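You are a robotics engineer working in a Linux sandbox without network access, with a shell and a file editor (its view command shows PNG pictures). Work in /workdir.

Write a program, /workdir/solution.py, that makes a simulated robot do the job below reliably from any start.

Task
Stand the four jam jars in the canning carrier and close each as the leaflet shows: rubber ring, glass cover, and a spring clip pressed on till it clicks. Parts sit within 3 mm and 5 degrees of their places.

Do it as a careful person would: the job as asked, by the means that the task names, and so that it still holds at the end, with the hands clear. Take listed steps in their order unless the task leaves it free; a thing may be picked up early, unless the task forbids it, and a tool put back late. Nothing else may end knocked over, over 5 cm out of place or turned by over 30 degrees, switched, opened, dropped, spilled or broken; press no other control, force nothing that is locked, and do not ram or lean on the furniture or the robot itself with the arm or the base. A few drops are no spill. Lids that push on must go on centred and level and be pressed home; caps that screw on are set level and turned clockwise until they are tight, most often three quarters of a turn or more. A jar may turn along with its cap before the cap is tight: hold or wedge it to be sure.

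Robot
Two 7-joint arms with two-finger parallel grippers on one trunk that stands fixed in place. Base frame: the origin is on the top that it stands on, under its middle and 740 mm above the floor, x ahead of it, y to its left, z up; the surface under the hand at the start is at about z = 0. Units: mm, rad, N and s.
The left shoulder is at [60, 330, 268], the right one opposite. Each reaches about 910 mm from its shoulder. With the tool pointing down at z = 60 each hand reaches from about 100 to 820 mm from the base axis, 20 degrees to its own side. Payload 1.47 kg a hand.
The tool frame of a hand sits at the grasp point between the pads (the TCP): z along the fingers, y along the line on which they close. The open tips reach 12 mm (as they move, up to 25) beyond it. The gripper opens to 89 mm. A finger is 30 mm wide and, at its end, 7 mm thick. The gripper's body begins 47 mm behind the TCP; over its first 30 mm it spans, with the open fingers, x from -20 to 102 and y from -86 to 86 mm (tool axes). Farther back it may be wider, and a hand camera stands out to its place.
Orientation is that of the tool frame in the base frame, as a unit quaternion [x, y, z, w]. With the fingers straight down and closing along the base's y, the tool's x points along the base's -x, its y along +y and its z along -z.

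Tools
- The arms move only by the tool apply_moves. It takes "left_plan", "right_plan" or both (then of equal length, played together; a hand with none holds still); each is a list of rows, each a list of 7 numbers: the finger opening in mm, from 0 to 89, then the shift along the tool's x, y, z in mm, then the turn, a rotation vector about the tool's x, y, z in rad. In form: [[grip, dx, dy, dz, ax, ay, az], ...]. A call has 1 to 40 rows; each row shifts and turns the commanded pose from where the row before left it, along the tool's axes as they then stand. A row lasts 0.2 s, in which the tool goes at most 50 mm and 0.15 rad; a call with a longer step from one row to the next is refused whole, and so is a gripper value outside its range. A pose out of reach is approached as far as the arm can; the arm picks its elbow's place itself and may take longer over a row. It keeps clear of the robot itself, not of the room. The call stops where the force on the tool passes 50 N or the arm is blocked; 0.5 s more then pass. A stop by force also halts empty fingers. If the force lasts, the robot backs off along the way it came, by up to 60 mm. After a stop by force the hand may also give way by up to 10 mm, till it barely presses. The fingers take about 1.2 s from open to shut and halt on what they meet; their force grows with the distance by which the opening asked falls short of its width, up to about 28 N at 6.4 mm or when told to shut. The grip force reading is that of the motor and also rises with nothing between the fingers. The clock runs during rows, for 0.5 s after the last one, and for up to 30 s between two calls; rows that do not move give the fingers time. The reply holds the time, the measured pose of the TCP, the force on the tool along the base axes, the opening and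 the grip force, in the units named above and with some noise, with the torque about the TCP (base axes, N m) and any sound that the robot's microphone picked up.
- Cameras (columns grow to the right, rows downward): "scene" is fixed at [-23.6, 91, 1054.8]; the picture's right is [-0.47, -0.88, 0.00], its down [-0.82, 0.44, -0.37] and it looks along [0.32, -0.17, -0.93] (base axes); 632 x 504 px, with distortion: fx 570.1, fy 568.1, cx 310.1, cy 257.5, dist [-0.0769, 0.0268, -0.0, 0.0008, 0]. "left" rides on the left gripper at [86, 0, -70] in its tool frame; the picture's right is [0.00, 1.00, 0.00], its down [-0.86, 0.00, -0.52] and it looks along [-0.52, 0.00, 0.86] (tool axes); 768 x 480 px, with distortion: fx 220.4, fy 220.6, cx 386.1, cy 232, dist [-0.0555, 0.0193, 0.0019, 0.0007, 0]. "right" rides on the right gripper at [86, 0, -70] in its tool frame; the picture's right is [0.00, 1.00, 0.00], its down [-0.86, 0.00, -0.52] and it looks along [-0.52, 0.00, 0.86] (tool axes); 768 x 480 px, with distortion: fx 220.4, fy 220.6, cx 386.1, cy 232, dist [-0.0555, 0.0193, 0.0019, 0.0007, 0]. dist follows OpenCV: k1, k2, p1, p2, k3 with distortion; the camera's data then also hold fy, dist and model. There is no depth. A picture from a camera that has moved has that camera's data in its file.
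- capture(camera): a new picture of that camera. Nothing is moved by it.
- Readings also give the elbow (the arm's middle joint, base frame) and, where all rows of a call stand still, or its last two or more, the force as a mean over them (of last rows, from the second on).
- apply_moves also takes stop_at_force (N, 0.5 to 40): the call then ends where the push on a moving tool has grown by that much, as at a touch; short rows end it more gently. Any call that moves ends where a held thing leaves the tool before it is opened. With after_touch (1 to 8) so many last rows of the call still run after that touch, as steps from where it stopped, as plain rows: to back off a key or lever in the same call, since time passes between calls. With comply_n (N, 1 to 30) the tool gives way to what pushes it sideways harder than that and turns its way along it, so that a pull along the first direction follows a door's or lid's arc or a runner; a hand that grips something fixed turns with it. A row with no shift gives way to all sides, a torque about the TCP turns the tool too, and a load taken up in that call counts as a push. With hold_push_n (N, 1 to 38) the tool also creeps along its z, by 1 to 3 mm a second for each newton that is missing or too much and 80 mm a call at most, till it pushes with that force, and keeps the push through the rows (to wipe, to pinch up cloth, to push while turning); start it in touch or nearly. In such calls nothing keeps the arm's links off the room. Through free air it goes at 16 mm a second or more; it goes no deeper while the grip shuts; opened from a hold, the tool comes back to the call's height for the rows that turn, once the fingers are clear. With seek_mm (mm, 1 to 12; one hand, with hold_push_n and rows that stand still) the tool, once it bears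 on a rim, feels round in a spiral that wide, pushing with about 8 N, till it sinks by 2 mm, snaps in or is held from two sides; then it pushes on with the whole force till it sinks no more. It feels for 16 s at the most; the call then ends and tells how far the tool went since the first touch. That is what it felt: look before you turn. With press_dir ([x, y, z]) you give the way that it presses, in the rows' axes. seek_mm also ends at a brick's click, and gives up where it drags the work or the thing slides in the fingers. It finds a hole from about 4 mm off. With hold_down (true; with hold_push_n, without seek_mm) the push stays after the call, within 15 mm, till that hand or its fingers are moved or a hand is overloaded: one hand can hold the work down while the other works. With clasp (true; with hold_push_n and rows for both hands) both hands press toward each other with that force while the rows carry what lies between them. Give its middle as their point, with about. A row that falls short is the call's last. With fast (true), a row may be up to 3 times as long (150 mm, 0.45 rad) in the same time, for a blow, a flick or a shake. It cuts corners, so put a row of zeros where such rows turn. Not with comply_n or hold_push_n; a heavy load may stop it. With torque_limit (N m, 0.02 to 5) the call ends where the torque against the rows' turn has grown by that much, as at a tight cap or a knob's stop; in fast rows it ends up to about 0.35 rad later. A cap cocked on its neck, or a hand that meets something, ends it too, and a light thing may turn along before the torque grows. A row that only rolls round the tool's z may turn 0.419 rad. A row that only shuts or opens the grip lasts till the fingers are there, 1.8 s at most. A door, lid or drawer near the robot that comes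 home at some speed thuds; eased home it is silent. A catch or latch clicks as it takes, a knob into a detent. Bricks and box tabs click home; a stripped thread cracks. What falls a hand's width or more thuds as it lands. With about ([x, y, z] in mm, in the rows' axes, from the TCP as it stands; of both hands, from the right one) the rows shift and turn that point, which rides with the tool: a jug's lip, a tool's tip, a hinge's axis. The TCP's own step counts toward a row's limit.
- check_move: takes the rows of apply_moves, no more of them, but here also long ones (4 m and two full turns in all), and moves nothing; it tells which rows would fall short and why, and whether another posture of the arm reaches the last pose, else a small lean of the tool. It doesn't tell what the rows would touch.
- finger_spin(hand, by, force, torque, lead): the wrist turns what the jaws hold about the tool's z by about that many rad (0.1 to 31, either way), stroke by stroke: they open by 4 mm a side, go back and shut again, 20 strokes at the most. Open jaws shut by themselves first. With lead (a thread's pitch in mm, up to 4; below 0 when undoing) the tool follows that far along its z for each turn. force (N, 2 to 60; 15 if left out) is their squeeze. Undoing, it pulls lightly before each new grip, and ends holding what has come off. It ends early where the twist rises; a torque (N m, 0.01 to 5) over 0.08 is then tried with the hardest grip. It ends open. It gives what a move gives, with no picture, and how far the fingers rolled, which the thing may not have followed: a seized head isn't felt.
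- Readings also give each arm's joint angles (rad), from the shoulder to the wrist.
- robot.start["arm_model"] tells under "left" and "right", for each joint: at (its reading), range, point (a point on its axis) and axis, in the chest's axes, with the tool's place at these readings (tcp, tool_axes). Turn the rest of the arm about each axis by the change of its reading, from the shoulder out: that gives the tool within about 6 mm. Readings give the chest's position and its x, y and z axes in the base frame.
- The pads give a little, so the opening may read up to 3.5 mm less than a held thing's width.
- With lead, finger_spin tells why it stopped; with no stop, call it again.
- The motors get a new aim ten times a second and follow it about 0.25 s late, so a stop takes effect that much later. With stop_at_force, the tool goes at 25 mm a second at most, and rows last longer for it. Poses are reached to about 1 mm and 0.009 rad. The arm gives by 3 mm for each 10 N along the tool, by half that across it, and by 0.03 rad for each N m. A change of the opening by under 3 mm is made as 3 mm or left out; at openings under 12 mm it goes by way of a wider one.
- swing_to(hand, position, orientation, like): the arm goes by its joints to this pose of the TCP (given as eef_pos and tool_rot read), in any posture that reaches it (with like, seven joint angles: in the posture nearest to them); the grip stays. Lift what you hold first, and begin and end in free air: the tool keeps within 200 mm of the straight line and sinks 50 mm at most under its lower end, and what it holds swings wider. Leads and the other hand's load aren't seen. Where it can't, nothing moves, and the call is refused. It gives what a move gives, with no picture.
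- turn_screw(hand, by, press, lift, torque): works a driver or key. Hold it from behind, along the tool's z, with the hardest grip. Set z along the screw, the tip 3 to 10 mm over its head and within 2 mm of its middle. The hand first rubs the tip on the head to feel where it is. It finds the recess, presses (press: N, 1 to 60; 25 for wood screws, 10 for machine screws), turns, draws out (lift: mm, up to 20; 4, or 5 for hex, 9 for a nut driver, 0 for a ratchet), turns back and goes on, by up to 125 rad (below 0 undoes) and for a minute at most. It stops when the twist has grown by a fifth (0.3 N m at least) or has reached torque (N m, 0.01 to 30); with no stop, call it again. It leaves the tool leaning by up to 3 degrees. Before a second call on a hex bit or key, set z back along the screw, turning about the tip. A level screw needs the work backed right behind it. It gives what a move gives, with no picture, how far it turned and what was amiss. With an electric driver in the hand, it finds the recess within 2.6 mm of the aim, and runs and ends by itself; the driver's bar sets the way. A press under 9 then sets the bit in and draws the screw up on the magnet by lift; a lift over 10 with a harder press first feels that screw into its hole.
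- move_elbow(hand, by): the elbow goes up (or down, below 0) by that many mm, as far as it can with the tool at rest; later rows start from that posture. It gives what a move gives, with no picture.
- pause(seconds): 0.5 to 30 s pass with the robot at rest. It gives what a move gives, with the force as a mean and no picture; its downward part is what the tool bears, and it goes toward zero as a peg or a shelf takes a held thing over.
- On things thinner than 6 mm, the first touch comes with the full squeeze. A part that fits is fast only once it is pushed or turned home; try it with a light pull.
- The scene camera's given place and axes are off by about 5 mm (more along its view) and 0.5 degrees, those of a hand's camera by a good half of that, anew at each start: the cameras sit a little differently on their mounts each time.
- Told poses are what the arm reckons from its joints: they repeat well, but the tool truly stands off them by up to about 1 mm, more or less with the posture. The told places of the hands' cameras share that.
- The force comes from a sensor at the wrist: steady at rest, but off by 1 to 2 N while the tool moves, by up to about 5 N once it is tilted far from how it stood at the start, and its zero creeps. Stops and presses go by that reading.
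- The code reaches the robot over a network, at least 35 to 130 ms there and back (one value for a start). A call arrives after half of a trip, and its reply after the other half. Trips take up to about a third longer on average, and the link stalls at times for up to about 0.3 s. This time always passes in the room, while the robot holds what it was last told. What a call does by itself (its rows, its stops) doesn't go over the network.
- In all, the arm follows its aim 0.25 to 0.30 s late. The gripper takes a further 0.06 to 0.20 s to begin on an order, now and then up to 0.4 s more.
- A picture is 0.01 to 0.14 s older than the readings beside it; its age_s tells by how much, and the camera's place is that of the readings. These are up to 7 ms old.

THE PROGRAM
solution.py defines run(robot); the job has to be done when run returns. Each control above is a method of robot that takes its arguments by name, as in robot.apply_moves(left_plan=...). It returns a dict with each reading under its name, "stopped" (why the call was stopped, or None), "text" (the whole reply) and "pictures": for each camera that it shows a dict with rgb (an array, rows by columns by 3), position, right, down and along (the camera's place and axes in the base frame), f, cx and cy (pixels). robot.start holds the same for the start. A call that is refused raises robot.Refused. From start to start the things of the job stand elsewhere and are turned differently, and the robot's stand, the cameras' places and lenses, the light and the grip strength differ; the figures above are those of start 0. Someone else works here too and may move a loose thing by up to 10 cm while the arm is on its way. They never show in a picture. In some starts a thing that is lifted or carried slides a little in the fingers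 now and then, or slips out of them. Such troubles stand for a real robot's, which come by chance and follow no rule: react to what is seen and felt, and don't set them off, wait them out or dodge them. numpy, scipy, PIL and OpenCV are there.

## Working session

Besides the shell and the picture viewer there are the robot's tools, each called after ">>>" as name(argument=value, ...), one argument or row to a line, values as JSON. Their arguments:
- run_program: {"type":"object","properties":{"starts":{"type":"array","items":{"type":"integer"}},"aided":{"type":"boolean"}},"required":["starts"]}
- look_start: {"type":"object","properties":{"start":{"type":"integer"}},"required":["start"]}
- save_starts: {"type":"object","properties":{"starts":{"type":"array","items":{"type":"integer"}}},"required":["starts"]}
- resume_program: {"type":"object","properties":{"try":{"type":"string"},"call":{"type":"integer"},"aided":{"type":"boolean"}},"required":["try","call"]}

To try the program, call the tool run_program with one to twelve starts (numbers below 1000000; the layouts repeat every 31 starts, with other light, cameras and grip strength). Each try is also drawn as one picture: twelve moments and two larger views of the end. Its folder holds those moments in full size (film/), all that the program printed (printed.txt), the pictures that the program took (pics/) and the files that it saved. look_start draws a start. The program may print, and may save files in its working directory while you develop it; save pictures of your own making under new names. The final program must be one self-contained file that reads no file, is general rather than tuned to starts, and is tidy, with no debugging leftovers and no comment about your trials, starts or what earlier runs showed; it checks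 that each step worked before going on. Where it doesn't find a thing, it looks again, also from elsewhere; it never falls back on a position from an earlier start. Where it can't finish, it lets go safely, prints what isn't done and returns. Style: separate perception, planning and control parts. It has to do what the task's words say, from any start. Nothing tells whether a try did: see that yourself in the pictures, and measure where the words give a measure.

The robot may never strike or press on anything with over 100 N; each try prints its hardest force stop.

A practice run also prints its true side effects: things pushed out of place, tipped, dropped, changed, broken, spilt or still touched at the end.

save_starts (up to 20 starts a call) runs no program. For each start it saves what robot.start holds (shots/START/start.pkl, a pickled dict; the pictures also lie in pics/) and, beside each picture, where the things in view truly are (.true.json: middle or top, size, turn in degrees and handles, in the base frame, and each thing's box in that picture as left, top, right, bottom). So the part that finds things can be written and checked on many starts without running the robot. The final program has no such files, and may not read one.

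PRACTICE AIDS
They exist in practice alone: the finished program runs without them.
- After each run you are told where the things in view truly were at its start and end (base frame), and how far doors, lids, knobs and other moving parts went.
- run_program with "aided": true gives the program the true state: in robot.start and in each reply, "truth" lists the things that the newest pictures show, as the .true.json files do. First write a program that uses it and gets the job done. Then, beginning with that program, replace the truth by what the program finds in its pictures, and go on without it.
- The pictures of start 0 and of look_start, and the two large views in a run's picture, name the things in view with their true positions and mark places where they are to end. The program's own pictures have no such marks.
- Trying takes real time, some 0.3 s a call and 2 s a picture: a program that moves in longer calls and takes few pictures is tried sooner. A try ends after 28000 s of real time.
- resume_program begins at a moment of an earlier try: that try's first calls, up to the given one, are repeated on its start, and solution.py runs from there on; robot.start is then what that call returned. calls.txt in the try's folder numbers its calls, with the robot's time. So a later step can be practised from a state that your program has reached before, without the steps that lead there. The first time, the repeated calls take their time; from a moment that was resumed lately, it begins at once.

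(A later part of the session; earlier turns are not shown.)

```bash
cd /workdir; ls; wc -l src/*.py dev/*.py; cat build.sh; cat src/a_geometry.py src/b_body.py src/c_parts.py
```

```text
__pycache__
build.sh
dev
lg
ov
pics
runs
shots
solution.py
src
start0
truth.py
view
   113 src/a_geometry.py
   110 src/b_body.py
   106 src/c_parts.py
   184 src/d1_views.py
    97 src/d2_detect.py
   147 src/d3_outline.py
    74 src/d4_room.py
    74 src/d5_things.py
   313 src/e_planning.py
   176 src/f_control.py
   284 src/g_job.py
   112 dev/base.py
    17 dev/bench.py
    42 dev/cal0.py
    52 dev/collect.py
    14 dev/data.py
    35 dev/env.py
    24 dev/ex1.py
    19 dev/ex10.py
    25 dev/ex2.py
    26 dev/ex3.py
    14 dev/ex4.py
     7 dev/ex5.py
    20 dev/ex6.py
    28 dev/ex7.py
    14 dev/ex8.py
    18 dev/ex9.py
    23 dev/geo0.py
    46 dev/hooks.py
    18 dev/kin0.py
    58 dev/live.py
    16 dev/ov.py
    12 dev/ov2.py
    15 dev/probe.py
    16 dev/refit.py
    11 dev/seated.py
    17 dev/show.py
    51 dev/simplan.py
    12 dev/slides.py
    13 dev/spd.py
     7 dev/t1.py
    16 dev/t_bias.py
    11 dev/t_cal.py
    11 dev/t_cov.py
    15 dev/t_det.py
    17 dev/t_fit.py
     7 dev/t_hand.py
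    15 dev/t_jar.py
    23 dev/t_present.py
    22 dev/t_rim.py
    15 dev/t_see.py
    21 dev/t_self.py
    13 dev/t_self2.py
    40 dev/vw.py
  2686 total
#!/bin/bash
# usage: build.sh [extra dev files]  -> solution.py
cd /workdir; cat src/[a-z]*_*.py "$@" > solution.py; python3 -m pyflakes solution.py 2>/dev/null | grep -v hooks | head; python3 -m py_compile solution.py
"""Stand four jam jars in the canning carrier and close each with ring, cover and clip.

The file has five parts: geometry, the robot's body, perception, planning and control.
Lengths are in mm; angles are in degrees, except for those of the joints.
"""
import copy
import heapq
import itertools
from dataclasses import dataclass, replace

import cv2
import numpy as np
from scipy import ndimage
from scipy.optimize import least_squares
from scipy.spatial import ConvexHull, cKDTree
from scipy.spatial.transform import Rotation

# ======================================================================================
# Geometry: poses are 4 x 4 matrices; a part's frame lies in the middle of its underside
# ======================================================================================

inv = np.linalg.inv


def shift(x=0.0, y=0.0, z=0.0):
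    pose = np.eye(4)
    pose[:3, 3] = x, y, z
    return pose


def _turn(degrees, i, j):
    c, s = np.cos(np.radians(degrees)), np.sin(np.radians(degrees))
    pose = np.eye(4)
    pose[i, i], pose[i, j], pose[j, i], pose[j, j] = c, -s, s, c
    return pose


def roll(degrees):
    return _turn(degrees, 1, 2)


def pitch(degrees):
    return _turn(degrees, 2, 0)


def spin(degrees):
    return _turn(degrees, 0, 1)


def rigid(position, rotation):
    pose = shift(*position)
    pose[:3, :3] = rotation.as_matrix()
    return pose


def carry(pose, points):
    """Points given in the frame of a pose, or of each of several, in the outer frame."""
    return np.asarray(points, float) @ np.swapaxes(pose[..., :3, :3], -1, -2) + pose[..., None, :3, 3]


def heading(pose):
    return np.degrees(np.arctan2(pose[1, 0], pose[0, 0]))


def lean(pose):
    return np.degrees(np.arccos(np.clip(pose[..., 2, 2], -1, 1)))


def wrap(degrees, period=360):
    return (degrees + period / 2) % period - period / 2


def apart(a, b):
    """Distance between two poses as seen from above."""
    return float(np.hypot(*(a[:2, 3] - b[:2, 3])))


def circle(radius, z, count=72):
    angles = np.linspace(0, 2 * np.pi, count, endpoint=False)
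    return np.c_[radius * np.cos(angles), radius * np.sin(angles), np.full(count, z)]


def along(corners, spacing=1.5):
    """Points spread along a line through the corners, and the line's direction at each."""
    corners = np.array(corners, float)
    points, directions = [], []
    for a, b in zip(corners, corners[1:]):
        count = max(1, round(np.linalg.norm(b - a) / spacing))
        points += [a + (b - a) * (index + 0.5) / count for index in range(count)]
        directions += [(b - a) / np.linalg.norm(b - a)] * count
    return np.array(points), np.array(directions)


def balls_at(centres, radius):
    return np.c_[centres, np.full(len(centres), radius)]


def placed_balls(poses, balls):
    balls = np.asarray(balls, float)
    centres = carry(poses, balls[:, :3])
    return np.concatenate([centres, np.broadcast_to(balls[:, 3:], centres.shape[:-1] + (1,))], -1)


def ball_gaps(balls, others):
    """For each set of balls, its least distance from the other balls."""
    a, b = balls.astype(np.float32), np.swapaxes(others, -1, -2).astype(np.float32)
    squares = ((a[..., :3] ** 2).sum(-1, keepdims=True) + (b[..., :3, :] ** 2).sum(-2, keepdims=True)
               - 2 * a[..., :3] @ b[..., :3, :])
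    return (np.sqrt(np.maximum(squares, 0)) - a[..., 3:] - b[..., 3:, :]).min((1, 2))


DOWNWARD = roll(180)  # fingers straight down, camera on the side of +x


# ======================================================================================
# The robot's body: kinematics and shape
# ======================================================================================

HANDS = ("left", "right")
FINGER_HALF_WIDTH = 15
WRIST_BEHIND = 247
# The camera pole between the arms, as balls (x, y, z, radius): clamp, plate and rod.
POLE = np.array([(x, y, 22, 22) for x, y, _ in circle(29, 0, 10)] + [(0, 0, 55, 40), (-85, 0, 95, 35)]
                + [(x, y, 89, 14) for x in range(-58, 63, 20) for y in (-12, 12)]
                + [(-5 - 0.22 * min(z - 100, 650), 0, z, 26) for z in range(110, 1000, 30)], float)


def other(hand):
    return HANDS[1 - HANDS.index(hand)]


def tip_reach(opening):
    """How far the fingertips stand beyond the TCP; they swing forward as they shut."""
    return np.sqrt(55 ** 2 - (opening / 2 - 8.9) ** 2) - 29.8


def hand_balls(opening):
    """Balls (x, y, z, radius) in the tool's frame that fill fingers, gripper and camera."""
    finger = [(12, 3.5, 3.5, 3.5), (11, 4.5, 11, 4.5), (10, 5.5, 21, 5.5), (8, 8, 34, 8),
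              (3, 16, 48, 13), (0, 25, 62, 16), (0, 27, 78, 17)]
    balls = [(x, side * (opening / 2 + out), tip_reach(opening) - back, radius)
             for side in (-1, 1) for half, out, back, radius in finger for x in sorted({-half, 0, half})]
    body = [(0, -25, -78, 30), (0, 25, -78, 30), (0, -18, -115, 38), (0, 18, -115, 38), (0, 0, -160, 44),
            (0, 0, -200, 48), (0, 0, -245, 52)]
    camera = [(94, -10, -74, 15), (94, 10, -74, 15), (77, -10, -84, 15), (77, 10, -84, 15), (55, 0, -105, 20)]
    return np.array(balls + body + camera)


class Chain:
    """Kinematics of one arm; every method works on many postures at once."""

    def __init__(self, start, hand):
        model, chest = start["arm_model"][hand], np.array(start["chest position"])
        self.rest, self.limits = np.array(model["at"]), np.array(model["range"])
        self.points = np.array(model["point"]) + chest
        self.axes = np.array(model["axis"]) / np.linalg.norm(model["axis"], axis=1)[:, None]
        self.tool = rigid(model["tcp"] + chest, Rotation.from_matrix(np.transpose(model["tool_axes"])))
        self.shoulder = self.points[0]
        self.sense = np.sign(self.axes[0, 2])

    def forward(self, postures):
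        """The tool's poses, and a point on each joint's axis and the axis itself."""
        pose = np.tile(np.eye(4), (len(postures), 1, 1))
        points, axes = [], []
        for joint, (point, axis) in enumerate(zip(self.points, self.axes)):
            points.append(pose[:, :3, :3] @ point + pose[:, :3, 3])
            axes.append(pose[:, :3, :3] @ axis)
            step = np.tile(np.eye(4), (len(postures), 1, 1))
            step[:, :3, :3] = Rotation.from_rotvec(np.outer(postures[:, joint] - self.rest[joint], axis)).as_matrix()
            step[:, :3, 3] = point - step[:, :3, :3] @ point
            pose = pose @ step
        return pose @ self.tool, np.stack(points, 1), np.stack(axes, 1)

    def seeds(self, poses):
        """Elbow-up postures that point at the poses."""
        wrist = poses[:, :2, 3] - WRIST_BEHIND * poses[:, :2, 2] - self.shoulder[:2]
        postures = np.tile([0, 0.2, 0, 2.0, 0, np.pi - 2.2, 0], (len(poses), 1))
        postures[:, 0] = self.sense * np.arctan2(wrist[:, 1], wrist[:, 0])
        rest = np.swapaxes(self.forward(postures)[0], 1, 2) @ poses
        postures[:, 6] = self.sense * np.arctan2(rest[:, 1, 0] - rest[:, 0, 1], rest[:, 0, 0] + rest[:, 1, 1])
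        return postures

    def solve(self, poses, seeds=None):
        """Postures near the seeds that reach the poses, and which of them do so well inside the limits."""
        postures = self.seeds(poses) if seeds is None else seeds.copy()
        mobility = np.array([1, 1, 0.1, 1, 0.6, 1, 1])
        searching = np.arange(len(poses))
        for _ in range(40):
            tool, points, axes = self.forward(postures[searching])
            goal = poses[searching]
            twist = Rotation.from_matrix(goal[:, :3, :3] @ np.swapaxes(tool[:, :3, :3], 1, 2)).as_rotvec()
            error = np.c_[goal[:, :3, 3] - tool[:, :3, 3], 200 * twist]
            jacobian = np.concatenate([np.cross(axes, tool[:, None, :3, 3] - points), 200 * axes], 2)
            weighted = jacobian * mobility[:, None]
            damped = np.swapaxes(jacobian, 1, 2) @ weighted + 25 * np.eye(6)
            step = (weighted @ np.linalg.solve(damped, error[..., None]))[..., 0]
            postures[searching] += step * 0.4 / np.maximum(np.abs(step).max(1, keepdims=True), 0.4)
            postures[:, 3] = np.clip(postures[:, 3], 0.65, self.limits[3, 1] - 0.07)
            searching = searching[np.abs(error).max(1) > 0.2]
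            if not len(searching):
                break
        postures = (postures + np.pi) % (2 * np.pi) - np.pi
        good = ((postures > self.limits[:, 0] + 0.06) & (postures < self.limits[:, 1] - 0.06)).all(1)
        good[searching] = False
        return postures, good

    def link_balls(self, points, axes):
        """Balls that fill the upper arm and the forearm, whose motors sit to one side of the joints."""
        shoulder, bend, elbow, wrist = (points[:, joint] for joint in (0, 2, 3, 4))
        aside = axes * self.sense
        upper, fore = bend - shoulder, wrist - elbow
        centres = ([shoulder + t * upper + out * aside[:, 1] for t, out in ((0, 72), (0.3, 76), (0.45, 15), (0.65, 0))]
                   + [(shoulder + 0.7 * upper + elbow) / 2, elbow, elbow - 58 * aside[:, 3]]
                   + [wrist - back * aside[:, 4] for back in (0, 60, 120, 180)]
                   + [elbow + 0.25 * fore - 55 * aside[:, 3], wrist - 220 * aside[:, 4] - 15 * aside[:, 3]]
                   + [wrist - back * aside[:, 4] - 45 * aside[:, 5] for back in (0, 70)])
        return np.concatenate([np.stack(centres, 1), np.full((len(points), len(centres), 1), 57)], 2)

    def column_balls(self):
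        """Balls that fill the column under the shoulder."""
        x, y, top = self.shoulder
        return np.array([[x, y, z, 54] for z in np.arange(20, top - 40, 20)] + [[x, y, 0, 66], [x, y, top, 62]])


# ======================================================================================
# The parts: sizes, and the ways to hold them
# ======================================================================================

@dataclass(eq=False)
class Kind:
    name: str
    posts: list  # upright cylinders (x, y, radius, top) that fill the part
    turns: tuple  # spins that leave it looking the same
    bulk: np.ndarray = None  # balls (x, y, z, radius) that wrap it while it is carried
    seat: float = 0  # height of its frame when it is in its place
    rim: float = 0  # how far over its place it would catch on what it goes into or on to
    home: float = 0  # how far over its place it may come to rest if it has not caught there
    hover: float = 0  # how far over it, or over its place, the hand stops to look

    @property
    def top(self):
        return max(post[3] for post in self.posts)


@dataclass(eq=False)
class Thing:
    kind: Kind
    pose: np.ndarray
    cost: float = 0.0  # for a place that a part may be put: the effort left from there
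    stack: list = None  # for a part or a place in the carrier: the parts that sit well in that pocket

    @property
    def middle(self):
        return carry(self.pose, [(-18 * (self.kind is LYING_CLIP), 0, 0)])[0, :2]


@dataclass(eq=False)
class Grip:
    hold: np.ndarray  # the tool in the part's frame
    width: float
    opening: float
    cost: float

    @property
    def floor(self):
        """The height of the fingers' lowest corner in the part's frame."""
        corners = [(side * FINGER_HALF_WIDTH, 0, tip_reach(self.width)) for side in (-1, 1)]
        return carry(self.hold, corners)[:, 2].min()


POCKETS = [(x, y) for x in (42.7, -42.7) for y in (42.7, -42.7)]  # the carrier's handles lie on its x axis
POCKET_RADIUS, POCKET_RIM = 31, 25
RACK_TOP = 15
ANY_TURN = tuple(range(0, 360, 15))
CLIP_HALF = [(30.5, 0), (27.8, 3.5), (29.2, 6), (29.2, 26.3), (11, 26.3), (8.5, 35.5), (0, 36.5)]
CLIP_PROFILE = np.array([(0, y, z) for y, z in CLIP_HALF] + [(0, -y, z) for y, z in CLIP_HALF[-2::-1]])
CLIP_LAID = shift(z=7) @ pitch(-90)  # the clip's frame in that of a lying clip, whose hump points to -x

CARRIER = Kind("carrier", [(0, 0, 98, 5)] + [(x, y, POCKET_RADIUS + 1.5, POCKET_RIM) for x, y in POCKETS]
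               + [(x, y, 7, 65) for x in (-99, 99) for y in range(-20, 21, 8)], (0, 180))
RACK = Kind("rack", [(x, y, 4, RACK_TOP) for x in (-11, 11) for y in range(-42, 43, 7)]
            + [(x, y, 16, 5) for x in (-30, 0, 30) for y in (-30, 0, 30)], (0,))  # as much as lies under one ring
JAR = Kind("jar", [(0, 0, 27, 68), (0, 0, 20.5, 75)], ANY_TURN, seat=5, rim=20, home=5, hover=105,
           bulk=np.vstack([balls_at(circle(18, 6, 8), 9), balls_at([(0, 0, 25), (0, 0, 42), (0, 0, 58)], 27)]))
RING = Kind("ring", [(0, 0, 27.3, 3), (-31, 0, 5, 3)], (0,), seat=73, rim=7, home=3, hover=55,
            bulk=balls_at(circle(24.3, 1.5, 30), 3.5))  # its tab points to -x
COVER = Kind("cover", [(0, 0, 27.5, 12)], ANY_TURN, seat=76, rim=4, home=1.5, hover=60,
             bulk=np.vstack([balls_at(circle(21, 6, 12), 8), [(0, 0, 10, 15)]]))
CLIP = Kind("clip", [(0, y, 8, 37 if abs(y) < 10 else 28) for y in (-23, -14, -4, 4, 14, 23)], (0, 180),
            seat=63, rim=25, home=12, hover=75, bulk=balls_at(along(CLIP_PROFILE, 9)[0], 7))  # on its legs, at +y and -y
LYING_CLIP = Kind("clip", [(x, y, 5, 14) for x, y, _ in carry(CLIP_LAID, along(CLIP_PROFILE, 9)[0])], (0,),
                  hover=65, bulk=placed_balls(CLIP_LAID, CLIP.bulk))
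STEPS = (JAR, RING, COVER, CLIP)


def make_grip(point, tilt, width, opening, depth=None, floor=None, across=0.0, yaw=0.0, cost=0.0):
    """Pads on both sides of a point, either a given depth past it or down to a given height.

    With a tilt above zero the hand leans away from its camera.
    """
    if depth is None:
        angle = np.radians(tilt)
        depth = (point[2] - floor - FINGER_HALF_WIDTH * abs(np.sin(angle)) - across * np.sin(angle)) / np.cos(angle)
    hold = shift(*point) @ spin(yaw) @ DOWNWARD @ pitch(tilt) @ shift(-across, 0, depth - tip_reach(width))
    return Grip(hold, width, opening, cost)


def low_grip(point, tilt, width, opening, floor, **more):
    """A grip on a flat part, which a leaning finger meets with its lower corner."""
    return make_grip(point, tilt, width, opening, floor=floor, across=np.clip(-tilt / 3, -9, 9), **more)


TILTS = (0, 15, -15, 30, -30, 45)
GRIPS = {
    JAR: [make_grip((0, 0, 66), tilt, 54, 78, depth=24, cost=abs(tilt) / 8 + 3 * (tilt < 0))
          for tilt in (0, 15, 30, -15, 45)],
    RING: [make_grip((-29.2, 0, 3), tilt, 10, 20, floor=floor, across=FINGER_HALF_WIDTH, cost=cost)
           for tilt, floor, cost in ((-8, -3.5, 0), (0, -3, 1), (-20, -3.5, 3), (10, -7.5, 4), (-32, -3.5, 6), (-8, 0, 7), (-20, 0, 9))],
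    COVER: [low_grip((0, 0, 10), tilt, 55, 72, 2.5, cost=abs(tilt) / 6) for tilt in TILTS],
    CLIP: [make_grip((0, 0, 32), 0, 21.6, 32, floor=27.3)],
    LYING_CLIP: sorted([low_grip((-15, 0, 10), tilt, 61, 76, 2, yaw=yaw, cost=abs(tilt) / 10)
                        for tilt in TILTS for yaw in (0, 180)]
                       + [low_grip((-31.7, 0, 10), tilt, 10.5, 26, 2, yaw=yaw, cost=2 + abs(tilt) / 10)
                          for tilt in TILTS for yaw in (90, 270)], key=lambda grip: grip.cost),
}
# Taken by its legs with the hand leaning over its hump, a lying clip can be turned on to its feet.
RAISING_GRIPS = [make_grip((-21, 0, 1.5), tilt, 61, 76, depth=0, across=-FINGER_HALF_WIDTH, cost=cost)
                 for tilt, cost in ((55, 0), (62, 1))]
```

```bash
cd /workdir; cat src/e_planning.py
```

```text
# ======================================================================================
# Planning
# ======================================================================================

TRANSIT_MARGIN = 15


class World:
    """What is known to stand on the bench, and how far a ball is from it."""

    def __init__(self):
        self.room = None
        self.carrier = None
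        self.rack = []
        self.loose = []
        self.stacks = [[] for _ in POCKETS]
        self.on_bench = []  # spots that are known to lie on the bench
        self.tab_turn = 90

    def missing(self, kind):
        """How many places in the carrier still lack a part of this kind."""
        return sum(len(stack) <= STEPS.index(kind) for stack in self.stacks)

    def seat(self, stack, kind):
        """The place of a part: clips run from handle to handle, and all tabs point to one side of that."""
        pocket = self.carrier.pose @ shift(*POCKETS[[own is stack for own in self.stacks].index(True)])
        spot = (stack[-1].pose if stack else pocket)[:2, 3]
        return Thing(kind, shift(*spot, kind.seat) @ spin(heading(pocket) + self.tab_turn), stack=stack)

    def work_for(self, kind):
        """The parts of this kind that are to be moved next, and the places that they may go to."""
        parts = [part for part in self.loose if part.kind.name == kind.name]
        for part in parts:
            if part.stack is not None:
                return [part], [self.seat(part.stack, kind)]
        seats = [self.seat(stack, kind) for stack in self.stacks if len(stack) == STEPS.index(kind)]
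        # A ring whose tab points at the next jar goes on before that jar's own ring is in the fingers' way.
        inward = [seat for seat in seats if apart(seat.pose @ shift(-42), self.carrier.pose) < 60]
        return parts, inward if kind is RING and inward else seats

    def load(self):
        """Balls that wrap what stands in the carrier."""
        return np.vstack([np.zeros((0, 4))] + [placed_balls(part.pose, part.kind.bulk) for part in sum(self.stacks, [])])

    def move_carrier(self, pose):
        for part in sum(self.stacks, []):
            part.pose = pose @ inv(self.carrier.pose) @ part.pose
        self.carrier.pose = pose

    def things(self):
        return [self.carrier] * (self.carrier is not None) + self.rack + self.loose + sum(self.stacks, [])

    def posts(self, without=()):
        posts = [np.zeros((0, 4))]
        for thing in self.things():
            if thing not in without:
                own = np.array(thing.kind.posts, float)
                placed = carry(thing.pose, own[:, [0, 1, 3]])
                posts.append(np.c_[placed[:, :2], own[:, 2], placed[:, 2]])
        return np.vstack(posts)

    def gaps(self, balls, without=()):
        """For each set of balls, its least distance from the things and the room."""
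        gaps = np.full(balls.shape[:2], np.inf) if self.room is None else self.room.gaps(balls) - 5
        low = balls[..., 2] - balls[..., 3] < 150
        posts, near = self.posts(without), balls[low]
        if len(posts) and len(near):
            beside = np.hypot(near[:, :1] - posts[:, 0], near[:, 1:2] - posts[:, 1]) - posts[:, 2]
            above = near[:, 2:3] - posts[:, 3]
            distance = np.where((beside > 0) & (above > 0), np.hypot(beside, above), np.maximum(beside, above))
            gaps[low] = np.minimum(gaps[low], distance.min(1) - near[:, 3])
        return gaps.min(1)


def loaded_hand(opening, kind=None, hold=None):
    """The balls of a hand together with those of the part that it holds."""
    if kind is None:
        return hand_balls(opening)
    return np.vstack([hand_balls(opening), placed_balls(inv(hold), kind.bulk)])


@dataclass
class Visit:
    """The hand stops over a thing or a place and goes straight down to it."""
    target: Thing
    pose: np.ndarray  # the part's pose, turned as the hand needs it
    hover: np.ndarray
    posture: np.ndarray
    cost: float


@dataclass
class Move:
    hand: str
    grip: Grip
    pick: Visit
    place: Visit
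    cost: float


def cheapest(options):
    return min((option for option in options if option is not None), key=lambda option: option.cost, default=None)


class Planner:
    """Chooses hands, grips and ways. One arm works at a time while the other is parked."""

    def __init__(self, start, world):
        self.world = world
        self.chains = {hand: Chain(start, hand) for hand in HANDS}
        self.barred = []
        self.working = None
        self.parking, self.resting = {}, {}
        for hand, chain in self.chains.items():
            pose = shift(chain.shoulder[0] + 290, chain.shoulder[1], 520) @ DOWNWARD
            self.parking[hand] = pose, chain.solve(pose[None])[0][0]
            self.rest(hand, np.array(start[f"{hand}_joint angles"]))
            world.on_bench.append(chain.shoulder[:2])
        world.room = Fence(np.vstack(list(self.resting.values())))

    def rest(self, hand, posture):
        """Notes how an arm stands while the other one works."""
        chain = self.chains[hand]
        tool, points, axes = chain.forward(posture[None])
        self.resting[hand] = np.vstack([chain.link_balls(points, axes)[0], chain.column_balls(),
                                        placed_balls(tool[0], hand_balls(80))])

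    def robot_balls(self, hand, posture, tool, opening):
        """The balls of the whole robot while this hand works."""
        chain = self.chains[hand]
        return np.vstack([chain.link_balls(*chain.forward(posture[None])[1:])[0], chain.column_balls(),
                          placed_balls(tool, hand_balls(opening)), self.resting[other(hand)], POLE])

    def gaps(self, hand, postures, balls, without=(), on_bench=False):
        """For each posture, the least distance of arm and hand from anything else."""
        chain = self.chains[hand]
        tool, points, axes = chain.forward(postures)
        own, links = placed_balls(tool, balls), chain.link_balls(points, axes)
        body = np.concatenate([own, links], 1)
        over_bench = own[..., 2] - own[..., 3] + np.where(on_bench & (balls[:, 3] < 10), TRANSIT_MARGIN, 0)
        return np.min([self.world.gaps(body, without), over_bench.min(1),
                       ball_gaps(body, np.vstack([POLE, self.resting[other(hand)]])) - 5,
                       ball_gaps(own, chain.column_balls()), ball_gaps(own, links[:, :4])], 0)

    def bar(self, hand, pose):
        """Rules out a pose that the arm has turned down."""
        self.barred.append((hand, pose))

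    def effort(self, hand, poses, postures, gaps):
        effort = (np.abs(postures) @ [0, 0, 1.5, 0, 0.5, 0, 0.3] + 4 * np.maximum(0, 1 - postures[:, 3])
                  + 3 * np.maximum(0, np.abs(postures[:, 6]) - 2.6) + np.maximum(0, 25 - gaps) / 8)
        for barred_hand, pose in self.barred:
            same = (np.abs(poses - pose)[:, :3] < [0.1, 0.1, 0.1, 15]).all((1, 2))
            effort[same & (barred_hand == hand)] = np.inf
        return effort

    def viewpoint(self, hand, poses, opening):
        """One of the poses that the hand can go to, the earlier the better, and its posture; or None."""
        postures, good = self.chains[hand].solve(poses)
        gaps = self.gaps(hand, postures, hand_balls(opening))
        effort = np.where(good & (gaps > TRANSIT_MARGIN), self.effort(hand, poses, postures, gaps), np.inf)
        best = (effort + np.arange(len(poses))).argmin()
        return (poses[best], postures[best]) if np.isfinite(effort[best]) else None

    def vantages(self, hand, spot, height, turn):
        """Poses for a look at a spot from near by; the turn counts from the way that the arm points."""
        shoulder = self.chains[hand].shoulder[:2]
        distance, bearing = np.linalg.norm(spot - shoulder), np.degrees(np.arctan2(*(spot - shoulder)[::-1]))
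        return np.array([shift(*shoulder, height) @ spin(bearing) @ shift(out) @ spin(turn + more) @ shift(-45) @ DOWNWARD
                         for more in (0, -0.3 * turn) for out in
                         np.clip(distance, 330, 640) - np.sign(distance - 400) * np.array([0, 50, 100, 150])])

    def is_free(self, part):
        """Whether a loose part could really stand where one seems to be."""
        ball = np.array([[[*part.middle, part.pose[2, 3] + 8, 1]]])
        body = np.vstack([POLE] + [chain.column_balls() for chain in self.chains.values()])
        reach = min(np.linalg.norm(part.middle - chain.shoulder[:2]) for chain in self.chains.values())
        return reach < 860 and self.world.gaps(ball)[0] > 3 and ball_gaps(ball, body)[0] > 20

    def visits(self, hand, targets, grip, hold):
        """For each target, the best way for this hand to get there with this grip, or None."""
        visits = [None] * len(targets)
        for index, target in enumerate(targets):
            kind, chain = target.kind, self.chains[hand]
            poses = np.array([target.pose @ spin(turn) for turn in kind.turns])
            contacts = poses @ hold
            hovers = shift(z=kind.hover) @ contacts
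            wrists = contacts[:, :3, 3] - WRIST_BEHIND * contacts[:, :3, 2]
            if np.linalg.norm(wrists - chain.shoulder, axis=1).min() > 730 or target.pose[2, 3] + grip.floor < -0.5:
                continue
            low, good = chain.solve(contacts)
            if not good.any():
                continue
            poses, hovers, low = poses[good], hovers[good], low[good]
            high, good = chain.solve(hovers, low)
            without = [target] + [part for part in self.world.things() if part.stack is not None
                                  and apart(part.pose, target.pose) < 20]
            fingers = np.vstack([hand_balls(grip.opening), hand_balls(grip.width)])
            low_gaps = np.minimum(self.gaps(hand, low, fingers, without, on_bench=True),
                                  self.gaps(hand, (low + high) / 2, fingers, without, on_bench=True))
            high_gaps = self.gaps(hand, high, loaded_hand(grip.opening, kind, hold), without)
            good &= (low_gaps > -1) & (high_gaps > 3) & (np.abs(high - low).max(1) < 1.2)
            effort = np.where(good, self.effort(hand, hovers, high, low_gaps) + np.maximum(0, 4 - low_gaps), np.inf)
            best = effort.argmin()
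            if np.isfinite(effort[best]):
                visits[index] = Visit(target, poses[best], hovers[best], high[best], effort[best] + target.cost)
        return visits

    def moves(self, things, places, raising=False):
        """For each thing, the best move that takes it to one of the places, or None."""
        best = [None] * len(things)
        if not things or not places:
            return best
        for grip in RAISING_GRIPS if raising else GRIPS[things[0].kind]:
            hold = inv(CLIP_LAID) @ grip.hold if raising else grip.hold
            for hand in HANDS:
                wanted = [index for index, move in enumerate(best) if move is None or move.cost > grip.cost + 2]
                picks = self.visits(hand, [things[index] for index in wanted], grip, grip.hold)
                if not any(picks):
                    continue
                place = cheapest(self.visits(hand, places, grip, hold))
                for index, pick in zip(wanted, picks):
                    if pick and place:
                        cost = grip.cost + pick.cost + place.cost + (hand != self.working)
                        best[index] = cheapest([best[index], Move(hand, grip, pick, place, cost)])
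        return best

    def free_spots(self, count=12):
        """Bare places on the bench, spread over the part that the arms reach best."""
        spots = np.array([(x, y) for x in range(160, 680, 15) for y in range(-660, 661, 15)], float)
        balls = np.c_[spots, np.zeros((len(spots), 2))][:, None]
        sides = ConvexHull(self.world.on_bench).equations
        room = np.minimum(self.world.gaps(balls), 70 - (spots @ sides[:, :2].T + sides[:, 2]).max(1))
        reach = [np.abs(np.hypot(*(spots - chain.shoulder[:2]).T) - 450) for chain in self.chains.values()]
        merit = np.where(room > 55, np.minimum(room, 100) - 0.25 * np.min(reach, 0) - 0.05 * np.max(reach, 0), -np.inf)
        chosen = []
        while len(chosen) < count and np.isfinite(merit.max()):
            chosen.append(spots[merit.argmax()])
            merit[np.hypot(*(spots - chosen[-1]).T) < 90] = -np.inf
        return chosen

    def stopovers(self, kind, places, raising=False):
        """Places on the bench from which a part could be taken on to one of the given places."""
        turns = (0,) if kind.turns == ANY_TURN else range(0, 360 // len(kind.turns), 30)
        stops = [Thing(kind, shift(*spot) @ spin(turn)) for spot in self.free_spots() for turn in turns]
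        onward = self.moves(stops, places, raising)
        return [replace(stop, cost=move.cost) for stop, move in zip(stops, onward) if move]

    def next_move(self, things, places):
        """The next move that brings one of the things to one of the places, or nearer to it."""
        kind = places[0].kind
        ready = [thing for thing in things if thing.kind is kind]
        lying = [thing for thing in things if thing.kind is not kind]
        move = cheapest(self.moves(ready, places))
        if move:
            return move
        stops = self.stopovers(kind, places)
        move = cheapest(self.moves(ready, stops)) or cheapest(self.moves(lying, stops, raising=True))
        if move or not lying:
            return move
        return cheapest(self.moves(lying, self.stopovers(LYING_CLIP, stops, raising=True)))

    def choose_tab_turn(self):
        """Either side of the carrier will do for the tabs; takes the one that the hands reach best."""
        def effort(turn):
            self.world.tab_turn = turn
            seats = [self.world.seat(stack, RING) for stack in self.world.stacks]
            moves = [cheapest(self.moves(rings, [seat])) for seat in seats]
            visits = [cheapest(self.visits(hand, [seat], grip, grip.hold)[0] for hand in HANDS for grip in GRIPS[RING])
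                      for seat in seats]
            return sum(move.cost if move else 25 + visit.cost if visit else 200 for move, visit in zip(moves, visits))

        rings = [thing for thing in self.world.loose if thing.kind is RING]
        self.world.tab_turn = min((90, 270), key=effort)

    def route(self, hand, start, goal, balls, upright=None):
        """Postures from the start to the goal between which the arm can swing freely, or None.

        upright is a direction in the tool's frame that has to stay near the vertical.
        """
        chain = self.chains[hand]
        nodes = np.array([start, goal])
        ends = chain.forward(nodes)[0]
        end_gaps = self.gaps(hand, nodes, balls)
        for posture, pose in zip((start, goal), ends):
            outward = pose[:2, 3] - chain.shoulder[:2]
            inward = outward * (380 / np.linalg.norm(outward) - 1)
            vias = np.array([shift(*(share * inward), rise) @ pose for share in (0, 0.5, 1)
                             for rise in (0, 35, 80, 150, 250) if share or rise])
            postures, good = chain.solve(vias, np.tile(posture, (len(vias), 1)))
            nodes = np.vstack([nodes, postures[good & (self.gaps(hand, postures, balls) > TRANSIT_MARGIN)]])

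        def is_free(a, b):
            postures = np.linspace(a, b, int(np.max(np.abs(b - a) / [.04, .04, .05, .05, .06, .06, .15])) + 3)
            tool = chain.forward(postures)[0]
            from_ends = np.linalg.norm(tool[:, None, :3, 3] - ends[:, :3, 3], axis=2)
            needed = np.minimum(TRANSIT_MARGIN, (end_gaps - 1 + 0.15 * from_ends).min(1))
            level = upright is None or (tool[:, 2, :3] @ upright > 0.93).all()
            return level and (self.gaps(hand, postures, balls) >= needed).all()

        queue, done = [(0.0, [0])], set()
        while queue:
            length, path = heapq.heappop(queue)
            if path[-1] in done or (len(path) > 1 and not is_free(nodes[path[-2]], nodes[path[-1]])):
                continue
            if path[-1] == 1:
                return nodes[path]
            done.add(path[-1])
            for node in set(range(len(nodes))) - done:
                hop = 0.3 + np.linalg.norm((nodes[node] - nodes[path[-1]]) * [1, 1, 1, 1, 0.5, 0.5, 0.3])
                heapq.heappush(queue, (length + hop, path + [node]))
        return None
```

```bash
cd /workdir; cat src/f_control.py
```

```text
# ======================================================================================
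# Control
# ======================================================================================

NUDGES = [(0, 0), (1.5, 0), (-1.5, 0), (0.8, 1.3), (-0.8, -1.3), (-0.8, 1.3), (0.8, -1.3)]


class Trouble(Exception):
    """A step did not go as planned; it may be tried again after a fresh look."""


class Arm:
    """The motions and readings of one arm."""

    def __init__(self, robot, hand, planner):
        self.robot, self.hand, self.planner = robot, hand, planner
        self.reading = robot.start
        self.aim, self.opening = self.pose, min(self.width, 88.0)  # what arm and fingers were last told
        self.kind = self.hold = self.span = None  # what the hand holds, how, and how wide that is
        self.clicked = False  # whether a click has been heard in the present move
        self.camera = HandCamera(robot.start["pictures"][hand], self.pose)

    def _read(self, name):
        return np.array(self.reading[f"{self.hand}_{name}"], float)

    @property
    def pose(self):
        return rigid(self._read("eef_pos"), Rotation.from_quat(self._read("tool_rot")))

    @property
    def posture(self):
        return self._read("joint angles")

    @property
    def width(self):
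        return float(self._read("grip_width"))

    @property
    def force(self):
        return self._read("contact_force")

    def _take(self, reading):
        """Takes in the reply to a move, and tells whether the move was stopped."""
        self.reading, stop = reading, reading["stopped"] or ""
        self.clicked |= any(sound in str(reading.get("heard")) for sound in ("snap", "click"))
        if stop:
            self.aim = self.pose
        if self.kind and ("left the tool" in stop or self.width < self.span - 6.5):
            name, self.kind, self.hold = self.kind.name, None, None
            raise Trouble(f"a {name} slipped out of the fingers")
        return bool(stop)

    def _play(self, rows, **options):
        return any(self._take(self.robot.apply_moves(**{f"{self.hand}_plan": rows[first:first + 40]}, **options))
                   for first in range(0, len(rows), 40))

    def glide(self, goal, step=25.0, touch=None):
        """Goes straight to the goal, or until the push grows by touch; tells whether it was stopped."""
        way = inv(self.aim) @ goal
        turn = Rotation.from_matrix(way[:3, :3]).as_rotvec()
        count = int(max(np.linalg.norm(way[:3, 3]) / step, np.linalg.norm(turn) / 0.1)) + 1
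        rows = [[self.opening, *Rotation.from_rotvec(-turn * row / count).apply(way[:3, 3] / count).tolist(),
                 *(turn / count).tolist()] for row in range(count)]
        self.aim = goal
        return self._play(rows, **({"stop_at_force": touch} if touch else {}))

    def feel_down(self, goal):
        """Goes down to the goal; tells whether it met something, as it has if it stops twice at the same height."""
        last = np.inf
        while self.glide(goal, 5, touch=4):
            if self.pose[2, 3] > last - 1:
                return True
            last = self.pose[2, 3]
        return False

    def descend(self, goal):
        """Goes down to a goal that should be in free air."""
        if self.feel_down(goal) and self.pose[2, 3] > goal[2, 3] + 2.5:
            raise Trouble("the hand met something on its way down")
        if np.linalg.norm(self.pose[:3, 3] - goal[:3, 3]) > 4.5:
            self.aim = self.pose
            raise Trouble("the arm fell short of its goal")

    def set_down(self, goal, beyond):
        """Lowers a part bit by bit until it stands, or to a little beyond the goal; gives how far over the goal it is."""
        rest, load, height = self.force[2], 0, self.aim[2, 3] - goal[2, 3]
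        while load < 2.5 and self.pose[2, 3] > goal[2, 3] - beyond and height > -beyond - 4:
            height -= 1.5 if load < 0.8 else 0.7
            if self.glide(shift(z=height) @ goal):
                raise Trouble("the hand met something on its way down")
            load = self.force[2] - rest
        return self.pose[2, 3] - goal[2, 3]

    def feel_home(self, goal):
        """Sets the held part on its place, trying a little to each side where it catches; tells whether it went home."""
        kind = self.kind
        for x, y in NUDGES:
            nudged = shift(*goal[:3, 0] * [x, x, 0] + goal[:3, 1] * [y, y, 0]) @ goal
            self.glide(shift(z=kind.rim + 3) @ nudged)
            if self.set_down(nudged, beyond=0 if kind is RING else 3) < kind.home:
                return True
            self.glide(shift(z=kind.rim + 3) @ nudged)
        return False

    def press(self):
        """Pushes straight down, bit by bit, until a click is heard or the push is as hard as it may be; then eases off."""
        start, spot, rest = self.aim, self.pose[:2, 3], self.force[2] - 2.5
        while not self.clicked and start[2, 3] - self.aim[2, 3] < 36 and self.force[2] - rest < 46:
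            drift = self.pose[:2, 3] - spot
            if self.glide(shift(*-0.5 * drift, -2 if self.force[2] - rest < 40 else -0.7) @ self.aim):
                break
        self.glide(shift(z=self.pose[2, 3] - start[2, 3]) @ start, step=3)

    def rise(self, height):
        self.glide(shift(z=height) @ self.aim, step=15)

    def fingers(self, opening):
        self.opening = float(opening)
        self._play([[self.opening, 0, 0, 0, 0, 0, 0]] * 2)

    def grasp(self, kind, grip, hold):
        self.fingers(max(0, grip.width - 12))
        if abs(self.width - grip.width) > 3.5:
            raise Trouble(f"the fingers missed a {kind.name}")
        self.kind, self.hold, self.span = kind, hold, self.width

    def release(self, opening, rise):
        self.kind = self.hold = None
        self.fingers(opening)
        self.rise(rise)

    def travel(self, pose, posture):
        """Swings to a pose along a free way."""
        chain = self.planner.chains[self.hand]
        upright = self.hold[2, :3] if self.kind is JAR else None
        balls = loaded_hand(self.width, self.kind, self.hold)
        route = self.planner.route(self.hand, self.posture, posture, balls, upright)
        if route is None:
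            self.planner.bar(self.hand, pose)
            raise Trouble("there is no free way for the arm")
        stations = np.vstack([np.linspace(a, b, int(np.abs(b - a)[:4].max() / 1.1) + 2)[1:]
                              for a, b in zip(route, route[1:])])
        for tool, station in zip([*chain.forward(stations)[0][:-1], pose], stations):
            try:
                reading = self.robot.swing_to(hand=self.hand, position=tool[:3, 3].tolist(), like=station.tolist(),
                                              orientation=Rotation.from_matrix(tool[:3, :3]).as_quat().tolist())
            except self.robot.Refused as refusal:
                self.planner.bar(self.hand, pose)
                raise Trouble(f"the arm refused a swing ({refusal})") from refusal
            self.aim = tool
            if self._take(reading):
                self.planner.bar(self.hand, pose)
                raise Trouble("the arm was stopped in a swing")
        self.fingers(self.opening)  # a moment for the arm to come to rest

    def look_from(self, poses):
        """The view from one of the poses, or None if the hand can get to none of them."""
        viewpoint = self.planner.viewpoint(self.hand, poses, self.width)
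        if viewpoint is None:
            return None
        try:
            self.travel(*viewpoint)
        except Trouble:
            return None
        return self.look()

    def look_around(self, spot, height, turns):
        """Views of a spot from near by."""
        views = (self.look_from(self.planner.vantages(self.hand, spot, height, turn)) for turn in turns)
        return [view for view in views if view]

    def look(self):
        picture = self.robot.capture(camera=self.hand)["pictures"][self.hand]
        return View(picture, self.camera, self.planner.robot_balls(self.hand, self.posture, self.pose, self.width))
```

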